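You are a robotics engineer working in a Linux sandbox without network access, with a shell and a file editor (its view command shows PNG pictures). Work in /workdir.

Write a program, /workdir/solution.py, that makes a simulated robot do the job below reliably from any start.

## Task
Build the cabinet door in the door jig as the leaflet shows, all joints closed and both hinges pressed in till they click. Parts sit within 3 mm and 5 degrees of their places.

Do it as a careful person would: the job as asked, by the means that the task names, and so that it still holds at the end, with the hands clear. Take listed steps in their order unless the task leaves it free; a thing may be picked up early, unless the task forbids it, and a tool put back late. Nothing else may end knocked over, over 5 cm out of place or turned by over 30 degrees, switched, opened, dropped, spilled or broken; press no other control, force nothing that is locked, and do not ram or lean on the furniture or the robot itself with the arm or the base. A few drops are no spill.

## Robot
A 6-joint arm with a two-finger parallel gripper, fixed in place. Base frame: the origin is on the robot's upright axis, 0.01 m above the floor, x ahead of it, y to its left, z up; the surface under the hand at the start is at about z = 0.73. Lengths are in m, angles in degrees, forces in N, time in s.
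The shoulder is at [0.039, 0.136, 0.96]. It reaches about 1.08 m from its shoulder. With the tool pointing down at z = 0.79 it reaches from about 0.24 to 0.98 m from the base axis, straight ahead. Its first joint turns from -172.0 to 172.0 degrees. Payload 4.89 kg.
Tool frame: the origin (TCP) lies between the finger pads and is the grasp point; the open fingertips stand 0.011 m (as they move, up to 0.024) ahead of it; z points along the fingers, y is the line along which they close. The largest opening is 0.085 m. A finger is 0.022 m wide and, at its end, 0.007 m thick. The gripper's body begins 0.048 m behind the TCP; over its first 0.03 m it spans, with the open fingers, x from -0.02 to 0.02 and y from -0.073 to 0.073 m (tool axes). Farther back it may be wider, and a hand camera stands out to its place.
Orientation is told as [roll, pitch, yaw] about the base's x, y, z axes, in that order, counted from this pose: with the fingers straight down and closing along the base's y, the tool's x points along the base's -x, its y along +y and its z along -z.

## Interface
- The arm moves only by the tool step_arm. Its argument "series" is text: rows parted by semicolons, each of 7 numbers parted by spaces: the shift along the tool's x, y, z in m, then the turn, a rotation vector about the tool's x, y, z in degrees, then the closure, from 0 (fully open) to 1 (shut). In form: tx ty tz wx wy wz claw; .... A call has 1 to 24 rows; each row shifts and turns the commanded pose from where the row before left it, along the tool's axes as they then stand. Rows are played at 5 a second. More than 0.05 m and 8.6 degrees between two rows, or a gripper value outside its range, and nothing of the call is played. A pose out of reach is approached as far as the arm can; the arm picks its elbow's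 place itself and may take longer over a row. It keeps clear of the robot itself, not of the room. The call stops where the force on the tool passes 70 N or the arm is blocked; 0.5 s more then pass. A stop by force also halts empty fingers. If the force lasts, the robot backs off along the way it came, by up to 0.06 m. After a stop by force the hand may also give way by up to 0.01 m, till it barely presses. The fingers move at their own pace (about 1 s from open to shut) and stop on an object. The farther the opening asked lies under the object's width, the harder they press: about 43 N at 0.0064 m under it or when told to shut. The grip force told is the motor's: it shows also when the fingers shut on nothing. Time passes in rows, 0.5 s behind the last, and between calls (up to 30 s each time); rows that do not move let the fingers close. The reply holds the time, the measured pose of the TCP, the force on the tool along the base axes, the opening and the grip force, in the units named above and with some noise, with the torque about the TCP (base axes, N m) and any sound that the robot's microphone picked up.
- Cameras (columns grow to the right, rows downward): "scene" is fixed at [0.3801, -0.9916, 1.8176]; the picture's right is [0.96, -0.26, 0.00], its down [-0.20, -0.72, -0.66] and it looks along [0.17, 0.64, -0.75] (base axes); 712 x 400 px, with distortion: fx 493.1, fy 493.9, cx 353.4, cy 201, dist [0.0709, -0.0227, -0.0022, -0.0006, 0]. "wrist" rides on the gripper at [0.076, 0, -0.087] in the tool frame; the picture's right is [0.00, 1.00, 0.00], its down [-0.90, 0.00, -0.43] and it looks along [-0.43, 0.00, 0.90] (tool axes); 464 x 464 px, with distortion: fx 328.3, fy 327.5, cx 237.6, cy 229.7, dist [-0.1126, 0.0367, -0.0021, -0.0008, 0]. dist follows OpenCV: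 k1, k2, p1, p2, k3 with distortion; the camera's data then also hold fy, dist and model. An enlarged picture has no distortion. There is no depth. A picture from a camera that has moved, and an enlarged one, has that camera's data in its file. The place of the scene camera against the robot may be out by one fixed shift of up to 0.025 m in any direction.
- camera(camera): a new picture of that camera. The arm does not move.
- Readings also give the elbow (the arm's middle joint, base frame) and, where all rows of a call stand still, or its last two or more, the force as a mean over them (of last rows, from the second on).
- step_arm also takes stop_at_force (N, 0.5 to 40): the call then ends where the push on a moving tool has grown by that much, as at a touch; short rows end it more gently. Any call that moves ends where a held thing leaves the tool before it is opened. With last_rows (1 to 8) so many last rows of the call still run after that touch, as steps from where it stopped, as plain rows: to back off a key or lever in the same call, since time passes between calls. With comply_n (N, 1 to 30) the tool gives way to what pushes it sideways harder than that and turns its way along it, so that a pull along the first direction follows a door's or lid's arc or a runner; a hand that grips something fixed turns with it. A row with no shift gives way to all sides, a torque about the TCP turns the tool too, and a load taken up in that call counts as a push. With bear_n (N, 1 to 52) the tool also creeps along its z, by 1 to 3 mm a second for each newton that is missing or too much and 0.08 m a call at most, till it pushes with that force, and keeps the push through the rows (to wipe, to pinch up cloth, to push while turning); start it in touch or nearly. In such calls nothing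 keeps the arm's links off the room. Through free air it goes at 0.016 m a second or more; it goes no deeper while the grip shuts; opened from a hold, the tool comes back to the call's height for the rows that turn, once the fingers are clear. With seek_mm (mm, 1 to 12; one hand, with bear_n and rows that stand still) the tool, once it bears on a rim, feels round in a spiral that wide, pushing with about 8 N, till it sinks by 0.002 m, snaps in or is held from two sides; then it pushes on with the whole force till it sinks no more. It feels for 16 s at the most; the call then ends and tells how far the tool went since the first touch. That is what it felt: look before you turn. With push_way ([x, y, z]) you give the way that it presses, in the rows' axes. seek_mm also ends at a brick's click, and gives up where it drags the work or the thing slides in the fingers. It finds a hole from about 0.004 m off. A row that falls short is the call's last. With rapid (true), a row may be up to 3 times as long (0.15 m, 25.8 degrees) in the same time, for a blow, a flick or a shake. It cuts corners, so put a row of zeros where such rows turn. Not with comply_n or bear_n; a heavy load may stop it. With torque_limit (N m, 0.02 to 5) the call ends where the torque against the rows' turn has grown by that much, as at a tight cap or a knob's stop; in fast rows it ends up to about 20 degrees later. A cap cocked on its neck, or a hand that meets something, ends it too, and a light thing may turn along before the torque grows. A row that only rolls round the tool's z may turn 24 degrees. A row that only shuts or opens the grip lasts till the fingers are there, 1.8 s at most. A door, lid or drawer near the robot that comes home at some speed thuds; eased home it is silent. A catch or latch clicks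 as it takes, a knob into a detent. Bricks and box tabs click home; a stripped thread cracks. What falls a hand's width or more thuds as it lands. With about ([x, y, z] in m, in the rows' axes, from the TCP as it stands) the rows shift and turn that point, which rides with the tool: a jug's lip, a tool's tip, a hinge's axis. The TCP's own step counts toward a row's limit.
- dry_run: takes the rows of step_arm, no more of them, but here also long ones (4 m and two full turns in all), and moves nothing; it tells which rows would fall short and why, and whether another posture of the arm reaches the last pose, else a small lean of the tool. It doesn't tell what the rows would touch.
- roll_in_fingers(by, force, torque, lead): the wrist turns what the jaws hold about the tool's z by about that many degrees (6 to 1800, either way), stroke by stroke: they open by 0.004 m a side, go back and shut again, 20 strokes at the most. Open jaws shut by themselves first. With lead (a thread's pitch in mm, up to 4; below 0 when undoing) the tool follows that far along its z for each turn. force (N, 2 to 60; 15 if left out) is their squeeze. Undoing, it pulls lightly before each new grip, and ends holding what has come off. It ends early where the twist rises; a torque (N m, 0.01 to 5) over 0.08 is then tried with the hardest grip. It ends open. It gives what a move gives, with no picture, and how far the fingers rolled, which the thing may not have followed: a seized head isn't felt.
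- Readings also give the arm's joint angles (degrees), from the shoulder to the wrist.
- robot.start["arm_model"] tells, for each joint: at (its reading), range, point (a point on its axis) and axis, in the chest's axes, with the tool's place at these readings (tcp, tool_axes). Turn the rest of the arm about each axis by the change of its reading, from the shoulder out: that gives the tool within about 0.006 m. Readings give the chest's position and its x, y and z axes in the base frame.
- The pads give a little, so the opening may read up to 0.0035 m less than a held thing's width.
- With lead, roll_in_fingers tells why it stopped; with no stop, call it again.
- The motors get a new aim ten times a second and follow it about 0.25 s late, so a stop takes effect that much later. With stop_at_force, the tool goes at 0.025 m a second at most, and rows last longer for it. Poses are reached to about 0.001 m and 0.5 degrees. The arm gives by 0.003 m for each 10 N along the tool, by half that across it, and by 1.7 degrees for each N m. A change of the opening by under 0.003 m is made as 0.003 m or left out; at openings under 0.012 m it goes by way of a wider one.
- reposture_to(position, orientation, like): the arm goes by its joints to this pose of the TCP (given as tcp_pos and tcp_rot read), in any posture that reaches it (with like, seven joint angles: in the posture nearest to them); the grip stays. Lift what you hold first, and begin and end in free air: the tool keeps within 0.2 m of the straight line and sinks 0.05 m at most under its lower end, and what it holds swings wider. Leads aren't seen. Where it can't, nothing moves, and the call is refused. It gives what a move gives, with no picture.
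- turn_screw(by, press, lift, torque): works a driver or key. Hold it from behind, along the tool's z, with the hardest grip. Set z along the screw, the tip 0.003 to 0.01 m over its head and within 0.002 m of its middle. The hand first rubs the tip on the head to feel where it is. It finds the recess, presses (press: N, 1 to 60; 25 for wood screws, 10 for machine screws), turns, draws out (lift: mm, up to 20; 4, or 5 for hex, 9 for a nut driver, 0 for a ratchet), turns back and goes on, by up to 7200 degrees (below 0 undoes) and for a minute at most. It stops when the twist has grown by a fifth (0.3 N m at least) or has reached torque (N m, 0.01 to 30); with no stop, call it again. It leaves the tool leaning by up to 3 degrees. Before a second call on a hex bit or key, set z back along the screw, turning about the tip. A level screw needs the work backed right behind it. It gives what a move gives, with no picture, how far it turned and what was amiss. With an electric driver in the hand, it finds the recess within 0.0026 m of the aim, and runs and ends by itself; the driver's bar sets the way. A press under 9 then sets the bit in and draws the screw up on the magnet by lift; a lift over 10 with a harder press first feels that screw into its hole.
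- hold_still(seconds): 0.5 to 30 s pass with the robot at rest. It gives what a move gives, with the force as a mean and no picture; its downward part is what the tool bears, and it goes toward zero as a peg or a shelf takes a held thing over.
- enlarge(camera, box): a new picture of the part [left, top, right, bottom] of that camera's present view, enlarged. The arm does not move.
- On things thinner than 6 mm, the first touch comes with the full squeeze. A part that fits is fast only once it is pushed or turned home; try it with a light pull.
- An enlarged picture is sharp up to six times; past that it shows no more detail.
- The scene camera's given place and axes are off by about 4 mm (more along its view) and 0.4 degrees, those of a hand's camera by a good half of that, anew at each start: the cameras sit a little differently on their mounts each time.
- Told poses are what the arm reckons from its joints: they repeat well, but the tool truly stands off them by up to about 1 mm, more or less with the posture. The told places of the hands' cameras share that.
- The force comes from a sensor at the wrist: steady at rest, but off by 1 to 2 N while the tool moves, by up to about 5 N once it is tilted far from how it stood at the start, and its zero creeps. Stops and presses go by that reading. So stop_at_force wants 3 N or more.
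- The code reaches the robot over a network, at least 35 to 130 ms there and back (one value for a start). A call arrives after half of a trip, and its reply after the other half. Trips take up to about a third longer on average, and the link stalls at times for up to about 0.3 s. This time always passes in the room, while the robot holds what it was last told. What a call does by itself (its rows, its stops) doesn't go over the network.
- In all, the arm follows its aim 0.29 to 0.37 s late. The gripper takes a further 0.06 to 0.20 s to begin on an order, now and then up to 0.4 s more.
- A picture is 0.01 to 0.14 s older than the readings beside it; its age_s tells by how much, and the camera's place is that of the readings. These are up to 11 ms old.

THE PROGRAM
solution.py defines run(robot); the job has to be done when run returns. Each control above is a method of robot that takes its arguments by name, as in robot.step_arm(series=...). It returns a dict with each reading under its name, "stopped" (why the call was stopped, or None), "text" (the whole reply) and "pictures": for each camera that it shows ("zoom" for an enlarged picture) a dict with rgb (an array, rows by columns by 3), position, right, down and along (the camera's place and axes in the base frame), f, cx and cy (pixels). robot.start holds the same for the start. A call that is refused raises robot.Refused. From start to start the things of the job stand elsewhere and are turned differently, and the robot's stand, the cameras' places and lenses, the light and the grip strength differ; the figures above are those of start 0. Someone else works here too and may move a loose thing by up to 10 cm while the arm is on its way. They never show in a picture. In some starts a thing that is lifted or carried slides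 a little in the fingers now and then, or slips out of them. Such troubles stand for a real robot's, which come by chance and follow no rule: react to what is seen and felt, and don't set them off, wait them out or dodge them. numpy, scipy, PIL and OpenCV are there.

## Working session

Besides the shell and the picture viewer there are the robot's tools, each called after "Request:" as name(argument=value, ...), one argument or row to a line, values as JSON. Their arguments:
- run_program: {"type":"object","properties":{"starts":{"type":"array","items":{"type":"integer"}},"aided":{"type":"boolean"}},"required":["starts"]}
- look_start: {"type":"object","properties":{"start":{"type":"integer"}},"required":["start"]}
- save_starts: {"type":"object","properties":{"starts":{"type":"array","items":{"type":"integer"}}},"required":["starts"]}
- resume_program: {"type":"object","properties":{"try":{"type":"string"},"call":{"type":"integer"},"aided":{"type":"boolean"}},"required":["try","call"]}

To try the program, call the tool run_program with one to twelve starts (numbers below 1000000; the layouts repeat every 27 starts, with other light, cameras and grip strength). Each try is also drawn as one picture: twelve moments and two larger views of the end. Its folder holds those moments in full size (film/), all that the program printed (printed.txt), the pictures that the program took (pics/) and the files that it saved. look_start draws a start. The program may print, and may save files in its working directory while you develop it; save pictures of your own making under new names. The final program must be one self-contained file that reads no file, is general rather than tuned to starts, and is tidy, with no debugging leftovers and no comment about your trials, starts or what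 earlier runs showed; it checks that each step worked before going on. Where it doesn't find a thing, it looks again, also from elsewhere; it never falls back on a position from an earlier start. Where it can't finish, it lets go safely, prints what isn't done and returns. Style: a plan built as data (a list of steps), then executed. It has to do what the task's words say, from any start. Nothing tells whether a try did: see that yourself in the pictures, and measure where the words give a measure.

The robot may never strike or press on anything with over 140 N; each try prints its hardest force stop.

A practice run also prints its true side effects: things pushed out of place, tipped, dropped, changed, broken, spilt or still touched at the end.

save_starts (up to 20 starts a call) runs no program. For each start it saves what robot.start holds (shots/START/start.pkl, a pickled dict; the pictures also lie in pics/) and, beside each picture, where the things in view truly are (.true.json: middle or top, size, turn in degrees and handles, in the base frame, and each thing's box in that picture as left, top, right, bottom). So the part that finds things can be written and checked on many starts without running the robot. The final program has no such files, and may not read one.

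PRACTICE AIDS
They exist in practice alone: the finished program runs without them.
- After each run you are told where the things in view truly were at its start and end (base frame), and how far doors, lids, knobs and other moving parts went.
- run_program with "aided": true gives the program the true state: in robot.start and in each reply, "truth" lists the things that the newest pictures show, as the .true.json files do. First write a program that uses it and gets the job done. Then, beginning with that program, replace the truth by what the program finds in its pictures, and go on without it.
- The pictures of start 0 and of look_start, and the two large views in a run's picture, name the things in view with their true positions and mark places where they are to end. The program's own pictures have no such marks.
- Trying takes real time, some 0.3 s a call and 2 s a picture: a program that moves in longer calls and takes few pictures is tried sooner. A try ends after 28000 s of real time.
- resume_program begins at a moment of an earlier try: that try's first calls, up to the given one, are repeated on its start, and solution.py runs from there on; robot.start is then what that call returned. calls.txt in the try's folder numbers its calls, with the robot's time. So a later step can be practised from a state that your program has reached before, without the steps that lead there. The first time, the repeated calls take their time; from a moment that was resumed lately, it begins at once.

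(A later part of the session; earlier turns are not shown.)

```bash
cd /workdir && cat src/f_find.py && cat dev_run.py dev_drop.py && cat t/lib.py && grep -n "def slide_rack" -A 22 bak/028/j_hands.py
```

```text
class Evidence:
    """Edges and colours of several views, gathered in level layers over a patch of the bench."""

    CELL, LAYER, DIRECTIONS = 2.5 * MM, 6 * MM, 12

    def __init__(self, eye, views, low, high, level, depth=13):
        self.low, self.level, self.taken = np.asarray(low, float), level, []
        self.size = np.ceil((np.asarray(high) - low) / self.CELL).astype(int)
        self.layers = np.array([self._layer(eye, views, level + i * self.LAYER) for i in range(depth)])

    def _layer(self, eye, views, height):
        total = np.zeros((self.size[1], self.size[0], 7), np.float32)
        for view in views:
            T = inv(eye.camera(view)) @ shift(*self.low, height)
            lens = np.array([[view.f, 0, view.centre[0]], [0, view.f, view.centre[1]], [0, 0, 1]])
            mapping = lens @ (T[:3, [0, 1, 3]] * [self.CELL, self.CELL, 1])
            tones, colours, clear = (cv2.warpPerspective(image, mapping, tuple(self.size), flags=cv2.INTER_LINEAR | cv2.WARP_INVERSE_MAP)
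                                     for image in (view.tones, view.colours, view.clear.astype(np.float32)))
            dx, dy = cv2.Sobel(tones, -1, 1, 0, scale=0.25), cv2.Sobel(tones, -1, 0, 1, scale=0.25)
            ones = np.ones((1, 3), np.float32)
            cosine, sine = cv2.transform(dx * dx - dy * dy, ones), cv2.transform(2 * dx * dy, ones)
            strength = cv2.magnitude(cosine, sine) + 0.09 ** 2
            clear = cv2.erode(clear, None)
            total += cv2.merge([cosine / strength, sine / strength, colours, np.ones_like(clear)]) * clear[..., None]
        cosine, sine, *colours, _ = cv2.split(total / (total[..., 6:] + 0.3))
        angles = 2 * np.pi * np.arange(self.DIRECTIONS, dtype=np.float32) / self.DIRECTIONS
        edges = [cosine * np.cos(a) + sine * np.sin(a) for a in angles]
        edges = [(edge + cv2.dilate(edge, None)) / 2 for edge in edges]
        return (np.clip(edges + colours, 0, 1) * 255).astype(np.uint8)

    def erase(self, thing):
        """Take out the edges and the colour that a found thing accounts for; others may still lie under it."""
        self.taken.append((thing.shape.solids, thing.pose))
        mask = np.zeros(self.layers.shape[2:], np.uint8)
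        for solid in thing.shape.solids:
            cells = (apply(thing.pose, solid.corners)[:, :2] - self.low) / self.CELL
            cv2.fillConvexPoly(mask, cv2.convexHull(cells.round().astype(np.int32)), 1)
        covered = cv2.dilate(mask, None) > 0
        if thing.shape is not JIG:
            self.layers[:, :self.DIRECTIONS, covered] = 55
        self.layers[:, self.DIRECTIONS + thing.shape.colour, covered] = 100

    def _pattern(self, shape, posture):
        """Edge points (as many lengthwise as crosswise), their directions and skin points, as seen from above."""
        eye = apply(inv(posture), 10 * Z)
        top = len(self.layers) - 0.5

        def in_sight(points, wanted):
            return np.flatnonzero(wanted & (apply(posture, points)[:, 2] < top * self.LAYER) & ~shape.hides(eye, points))

        up = posture[2, :3]
        facing = shape.normals @ up > 0.05
        flat = np.abs(shape.tangents @ up) < 0.6
        plain = in_sight(shape.points, ((facing[0] != facing[1]) | (facing[0] & shape.sharp)) & flat)
        kinds = [plain[shape.lengthwise[plain] == kind] for kind in (True, False)]
        edges = np.concatenate([evenly(kind if len(kind) else plain, 32) for kind in kinds])
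        skin = evenly(in_sight(shape.skin, shape.skin_normals @ up > 0.5), 24)
        tangents = shape.tangents[edges] @ posture[:3, :3].T
        return apply(posture, shape.points[edges]), heading(tangents.T) + 90, apply(posture, shape.skin[skin])

    def _mean(self, points, channel, cells):
        """For each cell, the mean evidence at these points about it."""
        _, channels, rows, columns = self.layers.shape
        x, y, layer = (points / [self.CELL, self.CELL, self.LAYER]).round().astype(int).T
        offsets = ((layer * channels + channel) * rows + y) * columns + x
        return self.layers.ravel().take(offsets[:, None] + cells, mode="clip").mean(0) / 255

    def guesses(self, shape, count, postures=None, yaws=(0, 360)):
        """The likeliest poses of the shape, well apart from each other."""
        columns, colour = self.size[0], self.DIRECTIONS + shape.colour
        found = []
        for posture in postures or lying_poses(shape):
            edges, normals, skin = self._pattern(shape, posture)
            anchor = skin[np.linalg.norm(skin - skin.mean(0), axis=1).argmin()]
            coloured = (self.layers[round(anchor[2] / self.LAYER), colour] > 100).astype(np.uint8)
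            cells = np.flatnonzero(cv2.dilate(coloured, None, iterations=12))
            cells = cells[(cells // columns + cells % columns) % 2 == 0]
            for yaw in np.arange(*yaws, min(7, np.degrees(2 * self.CELL / shape.radius))):
                T = turn(Z, yaw) @ shift(-anchor[0], -anchor[1])
                turned_edges, turned_skin = apply(T, edges), apply(T, skin)
                direction = ((normals + yaw) / 180 * self.DIRECTIONS).round().astype(int) % self.DIRECTIONS
                likely = cells[self._mean(turned_skin[::3], colour, cells) > 0.2]
                likely = likely[np.argsort(-self._mean(turned_edges[::4], direction[::4], likely))[:300]]
                scores = np.sqrt(self._mean(turned_edges[:32], direction[:32], likely) * self._mean(turned_skin, colour, likely)
                                 * self._mean(turned_edges[32:], direction[32:], likely))
                for i in np.argsort(-scores)[:6]:
                    place = self.low + np.array([likely[i] % columns, likely[i] // columns]) * self.CELL
                    found.append((scores[i], shift(*place, self.level) @ T @ posture))
        kept, taken = [], boxes(*self.taken) if self.taken else None
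        for _, T in sorted(found, key=lambda item: -item[0])[:2500]:
            rivals = [other for other in kept if np.linalg.norm(apply(T, shape.middle) - apply(other, shape.middle)) < 0.03]
            reached = shape is LEAFLET or np.linalg.norm(T[:2, 3]) < 1.15
            if reached and len(rivals) < 4 and all(mismatch(shape, T, other) > 10 * MM for other in rivals):
                if taken is None or box_gap(boxes((shape.solids[:3], T)), taken) > -overlap_allowed(shape) - 4 * MM:
                    kept.append(T)
            if len(kept) == count:
                break
        return kept


def overlap_allowed(shape):
    """How deep the boxes of a thing may seem to lie in those of others."""
    return (14 if shape in (HINGE, LEAFLET, SLAT, SLAT_BLOCK) else 4) * MM


def mismatch(shape, A, B):
    """How far the shape's corners lie apart between two poses, twins counting as the same."""
    return min(np.linalg.norm(apply(A @ twin, shape.corners) - apply(B, shape.corners), axis=1).max()
               for twin in shape.twins)


import os
def _wrap(cls,name,show):
    f=getattr(cls,name)
    def g(s,*a,**k):
        t0=time.process_time(); r=f(s,*a,**k); log(' ',name,show(s,r,*a),'cpu %.0f'%(time.process_time()-t0)); return r
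    setattr(cls,name,g)
_wrap(Builder,'next_move',lambda s,r,seat:f'{r[0].shape.name} {r[1] and (fmt(r[1].tool),r[1].gap,r[1].vector.round(3))}' if not isinstance(r[1],Hold) else f'{r[0].shape.name} seat={r[2] and (r[2] is seat or fmt(r[2].pose))} cost {r[1].cost:.1f} grip {fmt(r[1].grip.tool)} open {r[1].opening*1e3:.0f} rock {apart(r[1].rock,np.eye(4))[1]:.0f}')
_wrap(Builder,'refresh',lambda s,r,t:f'{t.shape.name} {fmt(t.pose)} {verr(t)}')
_wrap(Builder,'take',lambda s,r,t,h:f'gap {s.arm.gap*1e3:.1f}/{h.grip.width*1e3:.1f}')
_wrap(Builder,'line_up',lambda s,r,seat,n:f'goal {fmt(inv(s.jig.pose@seat.pose)@r)} at {fmt(inv(s.jig.pose@seat.pose)@s.held.place(s.arm.at))}')
_wrap(Builder,'lower',lambda s,r,seat,n:f'{r} {door(s,s.held)} {dforce(s)}')
_wrap(Builder,'press',lambda s,r,seat,n:f'{r} {door(s,s.held)} {dforce(s)}')
_wrap(Builder,'inspect',lambda s,r,t:f'{t.seat and t.seat.name} {r} {truth(s,{"slat":"door slat"}.get(t.shape.name,t.shape.name))}')
_JS=[]
for _n in ('joint_support','topmost'):
    def _g(s,*a,_f=getattr(Eye,_n)): _JS.append(_f(s,*a)); return _JS[-1]
    setattr(Eye,_n,_g)
_sj=Builder.sight_joined
def sj(s,t,seat,side):
    _JS.clear(); r=_sj(s,t,seat,side); log('  joined',seat.name,r[0],'home %.2f else %.2f'%(_JS[0],max(_JS[2:]))); return r
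Builder.sight_joined=sj
_gt=Eye.groove_true
def gt(s,t,*a):
    r=_gt(s,t,*a); log('  groove',t.shape.name,'%.2f'%r); return r
Eye.groove_true=gt
_wrap(Builder,'find_missing',lambda s,r,v:f'{r} {[(t.shape.name,verr(t)) for t in s.things[-1:]]}')
_wrap(Builder,'touch_down',lambda s,r,*v:f'tip {(s.arm.at[2,3]-finger_reach(s.arm.gap)-s.level)*1e3:.1f} F {s.arm.force}')
_wrap(Builder,'put_down',lambda s,r,p:fmt(p))
_wrap(Builder,'survey',lambda s,r:f'{versus(s)} {fmt(s.eye.mount)} {s.level:.4f} {fmt(s.jig.pose)} side {fmt(inv(camera_pose(s.robot.start["pictures"]["scene"]))@s.side_camera)}')
_wrap(Arm,'feed',lambda s,r,*a:f'{r} {fmt(s.at)} F {s.force} T {s.torque}')
_print=print
def print(*a,**k):
    if not k: log('PRINT',*a); a=(f'[{_N[0]}]',)+a
    _print(*a,**k)
_carry=carry_out
_rec=Builder.recover
def rec(s):
    check(s,'recover'); _rec(s); pickle.dump(state(s),open(f'rec{_N[0]}.pkl','wb'))
Builder.recover=rec
def carry_out(b,step,tries):
    if step.action is Builder.__mro__[2].survey or step.title.startswith('find'):
        if b.things: return True
        step=step._replace(action=Builder.survey)
    elif step.arguments and b.seated(step.arguments[0]) and _RES: return True
    else: check(b,step.title)
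    if _RES:
        _RES[0]-=1
        if _RES[0]<0: return True
    log('STEP',step.title,'t=%.0f'%b.arm.reading['time'])
    try: return _carry(b,step,tries)
    finally:
        if step.title.startswith('find'): pickle.dump(dict(views=_VIEWS,start=b.robot.start,truth=_TRUTH,state=state(b)),open('survey.pkl','wb'))
        _VIEWS.clear()
_run=run; _RES=[]
def run(robot):
    global Builder
    if 'arm_model' in robot.start and robot.start['time']<0.01: b=Builder(Spy(robot))
    else:
        L=[l.split() for l in open('/workdir/resume.txt') if l.strip()]
        p,n=min(L,key=lambda l:np.linalg.norm(pickle.load(open('/workdir/runs/'+l[0],'rb'))['aim'][:3,3]-robot.start['tcp_pos']))
        b=resumed(robot,p); _RES.append(int(n))
        if b.last_seen is not None: b.recover()
    B=Builder; init=B.__init__
    B.__init__=lambda s,r:setattr(s,'__dict__',b.__dict__)
    try: _run(robot)
    except Exception: log(traceback.format_exc()); print('ERR',traceback.format_exc()[-300:])
    if b.jig: check(b,'end')
# injects drops at random points of carries
_DICE=np.random.default_rng(); _DROPS={}
_P={'plain stile':.2,'hinge stile':.6,'slat':.25,'end rail':.15,'center rail':.15,'cup hinge':.5}
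_travel=Bench.travel; _play=Arm.play
def travel(s,goal):
    t=s.held
    if t and _DICE.random()<_P[t.shape.name]/(1+3*_DROPS.get(t.shape.name,0)*(t.shape is not SLAT))**2:
        def play(a,poses,**k):
            Arm.play=_play; n=int(_DICE.integers(1,max(2,min(len(poses)-2,16))))
            a.play(poses[:n]); a.opening=min(OPEN,a.gap+0.012); log('DROP',t.shape.name,door(s,t),'row',n,'of',len(poses)); a.play(poses[n:n+2],rest=1)
            if abs(a.at[2,2])<0.8: a.play([a.aim@shift(z=-0.03)])
            a.wait(2); a.set_opening(0); _DROPS[t.shape.name]=_DROPS.get(t.shape.name,0)+1; return False
        Arm.play=play
    try: return _travel(s,goal)
    finally: Arm.play=_play
Bench.travel=travel
import pickle,glob,sys,time,os
os.chdir('/workdir')
exec(compile(''.join(open(f).read() for f in sorted(glob.glob('src/*.py'))),'solution.py','exec'))
exec(open('dev_tools.py').read().replace("open('log.txt','w',buffering=1)","sys.stdout"))
np.set_printoptions(precision=3,suppress=True,linewidth=170)
class R: pass
def mkview(v,tint=None):
    T=v['told']; pic=dict(rgb=v['rgb'],f=v['f'],cx=v['centre'][0]+.5,cy=v['centre'][1]+.5,right=T[:3,0],down=T[:3,1],along=T[:3,2],position=T[:3,3])
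    w=SideView(pic,v['stand'],v['gap'],T,v['tool'],v['balls']) if 'balls' in v else HandView(pic,v['stand'],v['gap']); w.call=v['call']
    if tint is not None: w.develop(tint)
    return w
def load(path):
    d=pickle.load(open(path,'rb')); r=R(); r.start=d['start']
    V=[mkview(v) for v in d['views']]
    b=Bench(r); b.tint=np.median(np.vstack([v.rgb[v.clear][::7] for v in V[4:8]]),0)
    for v in V: v.develop(b.tint)
    _TRUTH.clear()
    _TRUTH.update(d['truth'] if 'truth' in d else {(t['name'],tuple(t['centre'])):t for v in d['views'] for t in v['truth']})
    _TRUTH.update({(t['name'],tuple(t['centre'])):t for t in d['start'].get('truth',[])})
    return b,V,d
def err(t):
    n={'slat':'door slat','leaflet':'door leaflet','row of slats':'slat block'}.get(t.shape.name,t.shape.name); c=[x for x in _TRUTH.values() if x['name']==n]
    return min([np.linalg.norm(t.middle-x['centre']) for x in c],default=0)*1e3
def sheet(ims,cols,out='t/a.png'):
    w,h=ims[0].size; S=Image.new('RGB',(w*cols,h*((len(ims)+cols-1)//cols)))
    for i,m in enumerate(ims): S.paste(m,(i%cols*w,i//cols*h))
    S.save(out)
import json
def picview(run,n,gap,tint,stand=0):
    calls=[int(l.split()[0]) for l in open(f'runs/{run}/calls.txt') if 'enlarge' in l]
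    fs=sorted(glob.glob(f'runs/{run}/pics/*_zoom.png'),key=lambda f:int(os.path.basename(f).split('_')[0]))
    f=dict(zip(calls[::-1],fs[::-1]))[n]
    j=json.load(open(f[:-3]+'json')); j['rgb']=np.array(Image.open(f).convert('RGB'))
    v=HandView(j,stand,gap); v.develop(tint); v.call=n; return v
def offline(path):
    st=pickle.load(open('runs/'+path,'rb')); st=st.get('state',st); r=R()
    r.start=dict(pickle.load(open('shots/0/start.pkl','rb')),arm_model=st['model']); b=Builder(r); restore(b,st); return b
Eye.fit=_fit

import re
def unfmt(s):
    a,b=re.findall(r'\[([^\]]*)\]',s)[:2]
    return pose(Rotation.from_rotvec(eval(b),degrees=True).as_matrix(),np.array(eval(a))/1e3)
def ck_before(run,n): return run+'/ck%d.pkl'%max(c for c in [int(re.findall(r'ck(\d+)',f)[0]) for f in glob.glob(f'runs/{run}/ck*.pkl')] if c<=n)
def looks_before(run,n,stands,tint,gap=0.0851):
    L=[(int(l.split()[0]),'enlarge' in l) for l in open(f'runs/{run}/calls.txt') if l[0].isdigit()]; L=[x for x in L if x[0]<=n]; out=[]; k=0; prev=False
    for c,e in L[::-1]:
        if e and not prev: k+=1
        if k>stands: break
        if e: out.append(picview(run,c,gap,tint,k))
        prev=e
    return out[::-1]
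def picfile(run,n):
    calls=[int(l.split()[0]) for l in open(f'runs/{run}/calls.txt') if 'enlarge' in l]
    fs=sorted(glob.glob(f'runs/{run}/pics/*_zoom.png'),key=lambda f:int(os.path.basename(f).split('_')[0]))
    f=dict(zip(calls[::-1],fs[::-1]))[n]
    j=json.load(open(f[:-3]+'json')); j['rgb']=np.array(Image.open(f).convert('RGB')); return j
def door_views_before(run,n,b,gap=0.0851):
    L=[(int(l.split()[0]),'enlarge' in l) for l in open(f'runs/{run}/calls.txt') if l[0].isdigit()]; L=[x for x in L if x[0]<=n]
    while not L[-1][1]: L.pop()
    cs=[]
    while L[-1][1]: cs.insert(0,L.pop()[0])
    V=[]
    for c in cs:
        j=picfile(run,c)
        if j['rgb'].shape[0]==j['rgb'].shape[1]: v=HandView(j,0,gap); v.develop(b.tint)
        else:
            tool=V[0].tool; q=b.arm.kinematics.angles(tool,20); v=SideView(j,SIDE_STAND,gap,b.side_camera,tool,b.arm.kinematics.balls(q)); v.develop(b.side_tint)
        v.call=c; V.append(v)
    return V
def inspections(run):
    "(call, seat name, outcome) of the first inspection in each step"
    out=[]; step=None
    for l in open(f'runs/{run}/log.txt'):
        m=re.match(r'\[(\d+) \d+s\] +(.*)',l)
        if not m: continue
        n,t=int(m[1]),m[2]
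        if t.startswith('STEP fit the'): step=re.match(r'STEP fit the (.*) t=',t)[1]
        elif step and (t.startswith('inspect') or 'set in anew' in t or 'is not in its seat' in t): out.append((n,step,t[-40:].strip()))
    return out
def mk(a):
    st=pickle.load(open(f't/state{a}.pkl','rb')); r=R(); r.start=dict(pickle.load(open('shots/0/start.pkl','rb')),arm_model=st['model']); b=Builder(r); restore(b,st); return b
def build_to(b,n):
    for name in list(SEATS)[1:n+1]:
        s=SEATS[name]; t=min(b.loose(s.shape),key=lambda t:np.linalg.norm(t.middle[:2])); t.seat=s; t.pose=b.jig.pose@s.pose
229:    def slide_rack(self):
230-        """Draw the slat block near while some of its slats are out of reach, and slide it back afterwards."""
231-        rack, = self.all(SLAT_BLOCK)
232-        slats = self.racked()
233-        inward = -rack.pose[:3, 1] * np.sign(rack.pose[:3, 1] @ rack.middle)
234-
235-        def in_reach(drawn, spare):
236-            tools = [moved(tool_down(heading(rack.pose[:3, 0]) % 180), slat.middle + (drawn - self.rack_drawn) * inward + 0.03 * Z)
237-                     for slat in slats]
238-            return all(self.arm.kinematics.angles(tool, -spare) is not None for tool in tools)
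239-
240-        if not slats or in_reach(self.rack_drawn, 6) and (self.rack_drawn < 0.01 or not in_reach(0, 8)):
241-            return
242-        length = next((drawn for drawn in np.arange(0, 0.15, 0.01) if in_reach(drawn, 10 if drawn else 8)), 0.15) - self.rack_drawn
243-        handle = max(slats, key=lambda slat: slat.middle @ inward)
244-        self.refresh(handle)
245-        hold = self.best_hold(handle)
246-        if hold is None:
247-            raise Setback("the slat block cannot be slid along")
248-        self.grasp(handle, hold)
249-        before = self.arm.at[:3, 3]
250-        self.arm.feed(inward * np.sign(length), [(abs(length) / MM, 5)], 25)
251-        self.arm.go(moved(self.arm.aim, -2 * MM * inward * np.sign(length)))
```

```bash
cd /workdir && grep -n "^class \|^def \|    def " src/e_eye.py && cat dev_tools.py | head -80 && ls runs | tail -30 | tr '\n' ' ' && df -h /workdir | tail -1
```

```text
3:class Thing:
6:    def __init__(self, shape, place, held=False):
12:    def middle(self):
16:    def corners(self):
19:    def place(self, tool):
24:def sample(image, pixels):
29:def ramp(values, start, end):
33:def spread(millimetres, degrees):
38:def camera_pose(picture):
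43:class View:
46:    def __init__(self, picture, stand, told, tool):
52:    def beside(self, bodies):
60:    def mask(self, covered, margin):
64:    def develop(self, bench):
79:    def project(self, points):
82:    def shows(self, pixels):
87:class HandView(View):
90:    def __init__(self, picture, stand, gap):
98:class SideView(View):
101:    def __init__(self, picture, stand, gap, camera, tool, balls):
109:class Eye:
112:    def __init__(self):
115:    def camera(self, view):
118:    def relative(self, view, thing):
122:    def unhidden(self, view, thing, points, scene):
138:    def visible_edges(self, view, thing, scene):
153:    def match(view, shape, T, chosen, reach):
179:    def fit(self, things, views, scene, reaches, leeway=None, learn_mount=False, sway=spread(0.25, 0.04)):
222:    def support(self, thing, views, scene):
234:    def joint_support(self, thing, views, scene):
239:    def grooved(self, board, side, views, scene):
257:    def groove_true(self, board, views, scene):
261:    def topmost(self, slat, views, scene):
263:        def green(view, y, heights):
272:    def likeness(self, thing, views, scene):
# ---- development only
import pickle, time, traceback
from PIL import Image, ImageDraw
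_T0=time.time(); _LOG=open('log.txt','w',buffering=1); _TRUTH={}; _VIEWS=[]; _N=[0]; _NOW=[]
def log(*a): print(f'[{_N[0]} {time.time()-_T0:.0f}s]',*a,file=_LOG)
def fmt(T):
    e=Rotation.from_matrix(T[:3,:3]).as_rotvec(degrees=True); return f'{np.round(T[:3,3]*1e3,1).tolist()} {np.round(e,2).tolist()}'
class Spy:
    def __init__(s,r): s._r=r; s.start=r.start; s.Refused=r.Refused
    def __getattr__(s,n):
        f=getattr(s._r,n)
        def g(**k):
            _N[0]+=1; r=f(**k)
            for t in r.get('truth') or []: _TRUTH[(t['name'],tuple(np.round(t['centre'],2)))]=t
            extra=[l for l in r['text'].split('\n') if not l.startswith(('time','tcp_','ft_','wrist_t','finger_gap','grip_f','joint','elbow','chest','mean','force')) and 'times; it has' not in l]
            if extra: log('   !',' | '.join(e[:150] for e in extra),r.get('ft_force'),r.get('finger_gap'))
            if r.get('truth'): _NOW[:]=r['truth']
            return r
        return g
def draw(eye,v,things,k=2):
    im=Image.fromarray(v.rgb).resize((v.rgb.shape[1]*k,v.rgb.shape[0]*k),Image.BICUBIC); dr=ImageDraw.Draw(im)
    for t in things:
        c,_=eye.visible_edges(v,t,things)
        for u in (v.project(apply(eye.relative(v,t),t.shape.points[c]))+.5)*k: dr.rectangle([u[0]-1,u[1]-1,u[0],u[1]],fill=(255,0,0) if t.held else (0,255,255))
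    return im
def versus(b):
    for t in b.things:
        n={'slat':'door slat','leaflet':'door leaflet'}.get(t.shape.name,t.shape.name)
        c=[x for x in _TRUTH.values() if x['name']==n]
        if c:
            x=min(c,key=lambda x:np.linalg.norm(t.middle-x['centre'])); log('  vs',n,((t.middle-x['centre'])*1e3).round(1),x['tilt'])
_snap=Bench.snap
def snap(s,*a,**k):
    vs=_snap(s,*a,**k)
    for i,v in enumerate(vs): v.call=_N[0]-len(vs)+1+i; _VIEWS.append(dict(call=v.call,rgb=v.rgb,f=v.f,centre=v.centre,told=v.told,stand=v.stand,gap=s.arm.gap))
    return vs
Bench.snap=snap
_side=Bench.side_view
def side(s,p):
    v=_side(s,p); v.call=_N[0]; _VIEWS.append(dict(call=v.call,rgb=v.rgb,f=v.f,centre=v.centre,told=v.told,stand=v.stand,gap=s.arm.gap,tool=v.tool,balls=s.arm.kinematics.balls(s.arm.angles))); return v
Bench.side_view=side
def state(b): return dict(extra={k:getattr(b,k,None) for k in ('rack_drawn','taken_from','last_seen','side_camera','side_tint','in_hand','last_support')},n=_N[0],target=getattr(b,'target',None) and (b.target.name,[t is b.target for t in [SEATS[b.target.name],*DETOURS.get(b.target.shape,())]].index(True)),things=[(t.shape.name,t.pose,t.held,t.seat and t.seat.name) for t in b.things],grip=getattr(b,'grip',None) and tuple(b.grip),level=b.level,tint=b.tint,area=b.area,mount=b.eye.mount,aim=b.arm.aim,opening=b.arm.opening,pictures={n:dict(p,rgb=np.zeros(p['rgb'].shape[:2]+(0,))) for n,p in b.robot.start['pictures'].items()},model=b.robot.start['arm_model'])

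SHAPES={s.name:s for s in (JIG,PLAIN_STILE,HINGE_STILE,END_RAIL,CENTER_RAIL,SLAT,HINGE,RAIL_BLOCK,SLAT_BLOCK,LEAFLET)}
def restore(b,st):
    b.things=[]
    for n,p,h,s in st['things']:
        t=Thing(SHAPES[n],p); t.held=h; t.seat=SEATS.get(s); b.things.append(t)
    b.level,b.tint,b.area,b.eye.mount=st['level'],st['tint'],st['area'],st['mount']; b.jig,=b.all(JIG)
    b.jig.seat=SEATS['jig']; b.arm.aim=st['aim']; b.arm.opening=st['opening']
    b.target=st.get('target') and [SEATS[st['target'][0]],*DETOURS.get(SEATS[st['target'][0]].shape,())][st['target'][1]]; b.grip=st.get('grip') and Grip(*st['grip']); b.__dict__.update({k:v for k,v in st.get('extra',{}).items() if v is not None})
def keep_views(): pickle.dump(_VIEWS,open('views.pkl','wb'))
def check(b,tag=''): pickle.dump(state(b),open(f'ck{_N[0]}.pkl','wb')); log('checkpoint',_N[0],tag)
def resumed(robot,path):
    st=pickle.load(open('/workdir/runs/'+path,'rb')); st=st.get('state',st)
    spy=Spy(robot); spy.start=dict(robot.start,arm_model=st['model'],pictures=st['pictures'])
    b=Builder(spy); restore(b,st); _N[0]=st.get('n',0); return b
_fit=Eye.fit
def save_views(b,views,things=()):
    for v in views: draw(b.eye,v,list({*b.things,*things})).save(f'v{v.call:04d}.jpg',quality=85)
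def door(b,t): return fmt(inv(b.jig.pose)@t.place(b.arm.at))
def dforce(b): return (b.arm.force@b.jig.pose[:3,:3]).round(1).tolist()
def truth(b,*names):
    for t in _NOW:
        p=apply(inv(b.jig.pose),t['centre'])*1e3
        if (not names or t['name'] in names) and abs(p[1])<60 and abs(p[0])<220: log('   true',t['name'],p.round(1).tolist(),t['yaw'],t['tilt'])
_sh=Builder.sight_held
def verr(t,tool=None):
    n={'slat':'door slat'}.get(t.shape.name,t.shape.name); c=[x for x in _NOW if x['name']==n]; m=apply(t.place(tool),t.shape.middle)
    return c and ((m-min(c,key=lambda x:np.linalg.norm(m-x['centre']))['centre'])*1e3).round(1).tolist()
def sh(s,views):
    t=s.held; p=t.pose; a=s.in_hand
    if s.last_support==1: pickle.dump(dict(state=state(s),views=_VIEWS[-len(views):],truth=list(_NOW)),open(f'held{_N[0]}.pkl','wb'))
    t0=time.process_time(); _sh(s,views); save_views(s,views)
    log('   held',t.shape.name,fmt(inv(p)@t.pose),'%.2f/%.2f'%(s.eye.support(t,views[:-1],s.things),s.eye.support(t,views[-1:],s.things)),'err',verr(t,s.arm.at),'SLID '+fmt(s.in_hand@inv(a)) if apart(a,s.in_hand)[0]>1e-5 else '','cpu %.0f'%(time.process_time()-t0))
Builder.sight_held=sh
_sd=Builder.sight_door
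def sd(s,views):
    c=views[-1].told; r=_sd(s,views); J=s.jig.pose@shift(z=.1)
    log('   door',fmt(inv(J)@r@J),'side',(apply(inv(views[-1].told)@r,J[:3,3])-apply(inv(c),J[:3,3])).round(4)*1e3,[((inv(s.jig.pose)@t.pose)[:3,3]*1e3-t.seat.pose[:3,3]*1e3).round(1).tolist() for t in s.things if t.seat and t.shape not in (JIG,SLAT,HINGE)]); return r
025_start2 025_start3 025_start7 026_start10 026_start4 026_start5 026_start6 026_start7 026_start8 027_start12 027_start13 027_start14 027_start15 027_start16 027_start27 028_start12 028_start13 028_start14 028_start15 028_start16 028_start28 029_start12 030_start15 031_start16 032_start29 032_start31 032_start32 032_start39 032_start41 032_start43 /dev/vda        252G   11G   71G  13% /
```

```bash
cd /workdir && sed -n 1,23p src/e_eye.py && sed -n 109,284p src/e_eye.py
```

```text
# ---------------------------------------------------------------- seeing

class Thing:
    """A shape at a pose: in the base frame, or in the tool frame while it is held."""

    def __init__(self, shape, place, held=False):
        self.shape, self.pose, self.held = shape, place, held
        self.seat = None
        self.groove_seen = 0.0

    @property
    def middle(self):
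        return apply(self.pose, self.shape.middle)

    @property
    def corners(self):
        return apply(self.pose, self.shape.corners)

    def place(self, tool):
        """Its pose in the base frame while the tool has this pose."""
        return tool @ self.pose if self.held else self.pose


class Eye:
    """Fits things to views. It also learns how the camera truly sits on its mount."""

    def __init__(self):
        self.mount = np.eye(4)

    def camera(self, view):
        return view.told @ self.mount if isinstance(view, HandView) else view.told

    def relative(self, view, thing):
        """The thing's pose in the camera's frame."""
        return inv(self.camera(view)) @ thing.place(view.tool)

    def unhidden(self, view, thing, points, scene):
        """Which of the thing's points are in the picture and behind nothing of the scene."""
        camera = self.camera(view)
        eye, points = camera[:3, 3], apply(thing.place(view.tool), points)
        local = apply(inv(camera), points)
        seen = view.shows(view.project(local)) & (local[:, 2] > 0.03)
        rays = unit(points - eye)
        for other in scene:
            T = other.place(view.tool)
            toward = apply(T, other.shape.middle) - eye
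            near = seen & ((rays @ toward) ** 2 > toward @ toward - other.shape.radius ** 2)
            if near.any():
                back = inv(T)
                seen[near] = ~other.shape.hides(apply(back, eye), apply(back, points[near]))
        return seen

    def visible_edges(self, view, thing, scene):
        """Indices of the edge points that the view shows, and which of them lie close beside another edge."""
        shape, T = thing.shape, self.relative(view, thing)
        rays = inv(T)[:3, 3] - shape.points
        facing = (shape.normals * rays).sum(2) > 0
        outline = facing[0] != facing[1]
        sideways = unit(np.cross(rays, shape.tangents))
        widths = np.abs((shape.across * sideways).sum(2)) * view.f / np.linalg.norm(rays, axis=1)
        crowded = (facing & (widths > 0.7) & (widths < 2.5)).any(0)
        level = np.abs((unit(rays) * shape.tangents).sum(1)) < 0.95
        chosen = np.flatnonzero((outline | (facing[0] & shape.sharp)) & level)
        chosen = chosen[self.unhidden(view, thing, shape.points[chosen], {thing, *scene})]
        return chosen, crowded[chosen]

    @staticmethod
    def match(view, shape, T, chosen, reach):
        """Search across the edges, reach metres to each side, for the picture's own edges.

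        Returns the points in the camera's frame, the search directions, the offsets found and the
        reach in pixels, and the contrast found.
        """
        local = apply(T, shape.points[chosen])
        pixels = view.project(local)
        along = unit(view.project(local + 1e-4 * shape.tangents[chosen] @ T[:3, :3].T) - pixels)
        normal = along[:, ::-1] * [1, -1]
        window = np.clip(reach * view.f / np.median(local[:, 2]), 1.5, 45)
        steps = np.arange(-int(window) - 3, int(window) + 4)
        lines = pixels[:, None] + steps[:, None] * normal[:, None]
        profile = sum(sample(view.tones, lines + side * along[:, None]) for side in (-1.3, 0, 1.3)) / 3
        slope = np.linalg.norm(profile[:, 2:] - profile[:, :-2], axis=2)
        before, here, after = slope[:, :-2], slope[:, 1:-1], slope[:, 2:]
        offsets = steps[2:-2] + np.clip((after - before) / np.maximum(2 * (2 * here - before - after), 1e-6), -0.5, 0.5)
        contrast = here / (profile[:, 2:-2, 0] + 0.25)
        merit = np.sqrt(np.minimum(contrast, 0.3)) * np.exp(-0.7 * (offsets / window) ** 2)
        halo = here < 0.35 * cv2.dilate(slope, np.ones((1, 7), np.uint8))[:, 1:-1]
        merit *= (here >= before) & (here > after) & ~halo & (np.abs(offsets) <= window)
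        if shape.colour == GREEN:
            merit *= cv2.dilate(sample(view.colours, lines)[..., GREEN], np.ones((1, 5), np.uint8))[:, 2:-2] > 0.4
        best = np.arange(len(merit)), merit.argmax(1)
        return local, normal, offsets[best], window, contrast[best] * (merit[best] > 0)

    def fit(self, things, views, scene, reaches, leeway=None, learn_mount=False, sway=spread(0.25, 0.04)):
        """Move the things till their edges lie on those in the views, searching by reaches (mm) in turn.

        Each thing may be off by its leeway and each stand of a camera by the sway (see spread).
        Returns how each stand is off, in its camera's frame.
        """
        leeway = leeway or {}
        stands = sorted({view.stand for view in views})
        deviations = np.r_[np.ravel([leeway.get(thing, spread(10, 6)) for thing in things]),
                           np.tile(sway, len(stands)),
                           spread((2.5, 2.5, 6), 0.3) if learn_mount else spread(1e-4, 1e-5)]
        gone = np.zeros((len(deviations) // 6, 6))
        for round_, reach in enumerate(reaches):
            if round_ % 3 == 0:
                pairs = [(i, view, *self.visible_edges(view, thing, [*scene, *things]))
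                         for i, thing in enumerate(things) for view in views]
            matrix, pull = np.diag(deviations ** -2), -gone.ravel() / deviations ** 2
            for i, view, chosen, crowded in pairs:
                if len(chosen) < 4:
                    continue
                thing, k = things[i], len(things) + stands.index(view.stand)
                T = self.relative(view, thing) if thing.held else twist(-gone[k]) @ self.relative(view, thing)
                local, normal, offsets, window, contrast = self.match(view, thing.shape, T, chosen, reach * MM)
                scale = view.f / local[:, 2]
                rate = np.c_[normal, -(normal * local[:, :2]).sum(1) / local[:, 2]] * scale[:, None]
                own = rate @ T[:3, :3]
                by_camera = -np.c_[rate, np.cross(local, rate)]
                jacobian = np.c_[own, np.cross(thing.shape.points[chosen], own), by_camera * (not thing.held), by_camera]
                weights = ramp(contrast, 0.015, 0.08) / (1 + (offsets / (0.4 * window)) ** 2) ** 1.5
                variance = 0.3 ** 2 + crowded + (0.15 * MM * scale) ** 2 + (0.1 * window) ** 2
                kind = thing.shape.lengthwise[chosen].astype(int)
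                weights /= variance * np.maximum(np.bincount(kind, weights) / 30, 1)[kind]
                columns = (6 * np.array([i, k, len(gone) - 1])[:, None] + np.arange(6)).ravel()
                matrix[np.ix_(columns, columns)] += jacobian.T @ (jacobian * weights[:, None])
                pull[columns] += jacobian.T @ (weights * offsets)
            change = np.linalg.solve(matrix, pull).reshape(-1, 6)
            gone += change
            for thing, step in zip(things, change):
                thing.pose = thing.pose @ twist(step)
            if learn_mount:
                self.mount = self.mount @ twist(change[-1])
        return {stand: twist(off) for stand, off in zip(stands, gone[len(things):])}

    def support(self, thing, views, scene):
        """From 0 to 1: how well the thing's lengthwise edges, and its others, lie on edges in the views."""
        hits, shown = np.zeros((2, len(thing.shape.points)))
        for view in views:
            chosen, _ = self.visible_edges(view, thing, scene)
            if len(chosen):
                *_, offsets, window, contrast = self.match(view, thing.shape, self.relative(view, thing), chosen, 0.9 * MM)
                hits[chosen] += ramp(contrast, 0.02, 0.07) * ramp(np.abs(offsets) / window, 1, 0.5)
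                shown[chosen] += 1
        kinds = thing.shape.lengthwise, ~thing.shape.lengthwise
        return np.sqrt(np.prod([(hits[kind].sum() + 2) / (shown[kind].sum() + 5) for kind in kinds]))

    def joint_support(self, thing, views, scene):
        """The support, counting both cameras alike."""
        return np.mean([self.support(thing, [view for view in views if isinstance(view, kind)], scene)
                        for kind in (HandView, SideView)])

    def grooved(self, board, side, views, scene):
        """From -1 to 1: whether the views show a groove along this edge of a board. Nil if they hide the edge."""
        across, frame = np.arange(-6, 6.1, 0.5), GROOVES[board.shape]
        run = np.linspace(-0.6, 0.6, 61) * board.shape.radius / MM
        grid = np.array([[(side * 25, y, z) for y in across] for z in run]) * MM
        verdicts, weights = [0], [1]
        for view in views:
            T = self.relative(view, board) @ frame
            eye = inv(T)[:3, 3] - grid.mean((0, 1))
            width = side * unit(eye[:2])[0] * np.ptp(across) * MM * view.f / np.linalg.norm(eye)
            seen = self.unhidden(view, board, apply(frame, grid.mean(1)), set(scene) - {board})
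            if width > 6 and seen.sum() > 10:
                profile = np.median(np.log(sample(view.tones, view.project(apply(T, grid[seen])))[..., 0] + 0.05), axis=0)
                steps = np.std(profile - np.polyval(np.polyfit(across, profile, 3), across))
                verdicts.append(np.clip(np.log(steps / 0.02 + 1e-6), -1, 1))
                weights.append(width - 5)
        return np.average(verdicts, weights=weights)

    def groove_true(self, board, views, scene):
        """Above zero where the views show a board's groove on the edge where it is taken to be."""
        return self.grooved(board, 1, views, scene) - self.grooved(board, -1, views, scene)

    def topmost(self, slat, views, scene):
        """From -1 to 1: how much greener an upright slat's upper part is than the air above it."""
        def green(view, y, heights):
            points = np.array([(x, y, z) for x in range(-54, 55, 6) for z in heights]) * MM
            points = points[self.unhidden(view, slat, points, scene)]
            pixels = view.project(apply(self.relative(view, slat), points))
            return sample(view.colours, pixels[None])[..., GREEN].mean() if len(points) > 5 else np.nan

        steps = np.array([green(view, -3, (5, 9, 13, 16.5)) - green(view, 3, (23, 25, 27, 30)) for view in views])
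        return np.nansum(steps) / max(1, np.isfinite(steps).sum())

    def likeness(self, thing, views, scene):
        """From 0 to 1: how well edges and colour in the views bear the thing out."""
        shape, shares = thing.shape, [np.zeros(2)]
        for view in views:
            T = self.relative(view, thing)
            points = shape.skin[(unit(inv(T)[:3, 3] - shape.skin) * shape.skin_normals).sum(1) > 0.45]
            points = points[self.unhidden(view, thing, points, {thing, *scene})]
            if len(points):
                shares.append(sample(view.colours, view.project(apply(T, points))[None])[0, :, shape.colour])
        enough = 0.3 if shape.colour == GREY else 0.6
        return self.support(thing, views, scene) * ramp(np.concatenate(shares).mean(), 0.05, enough)
```

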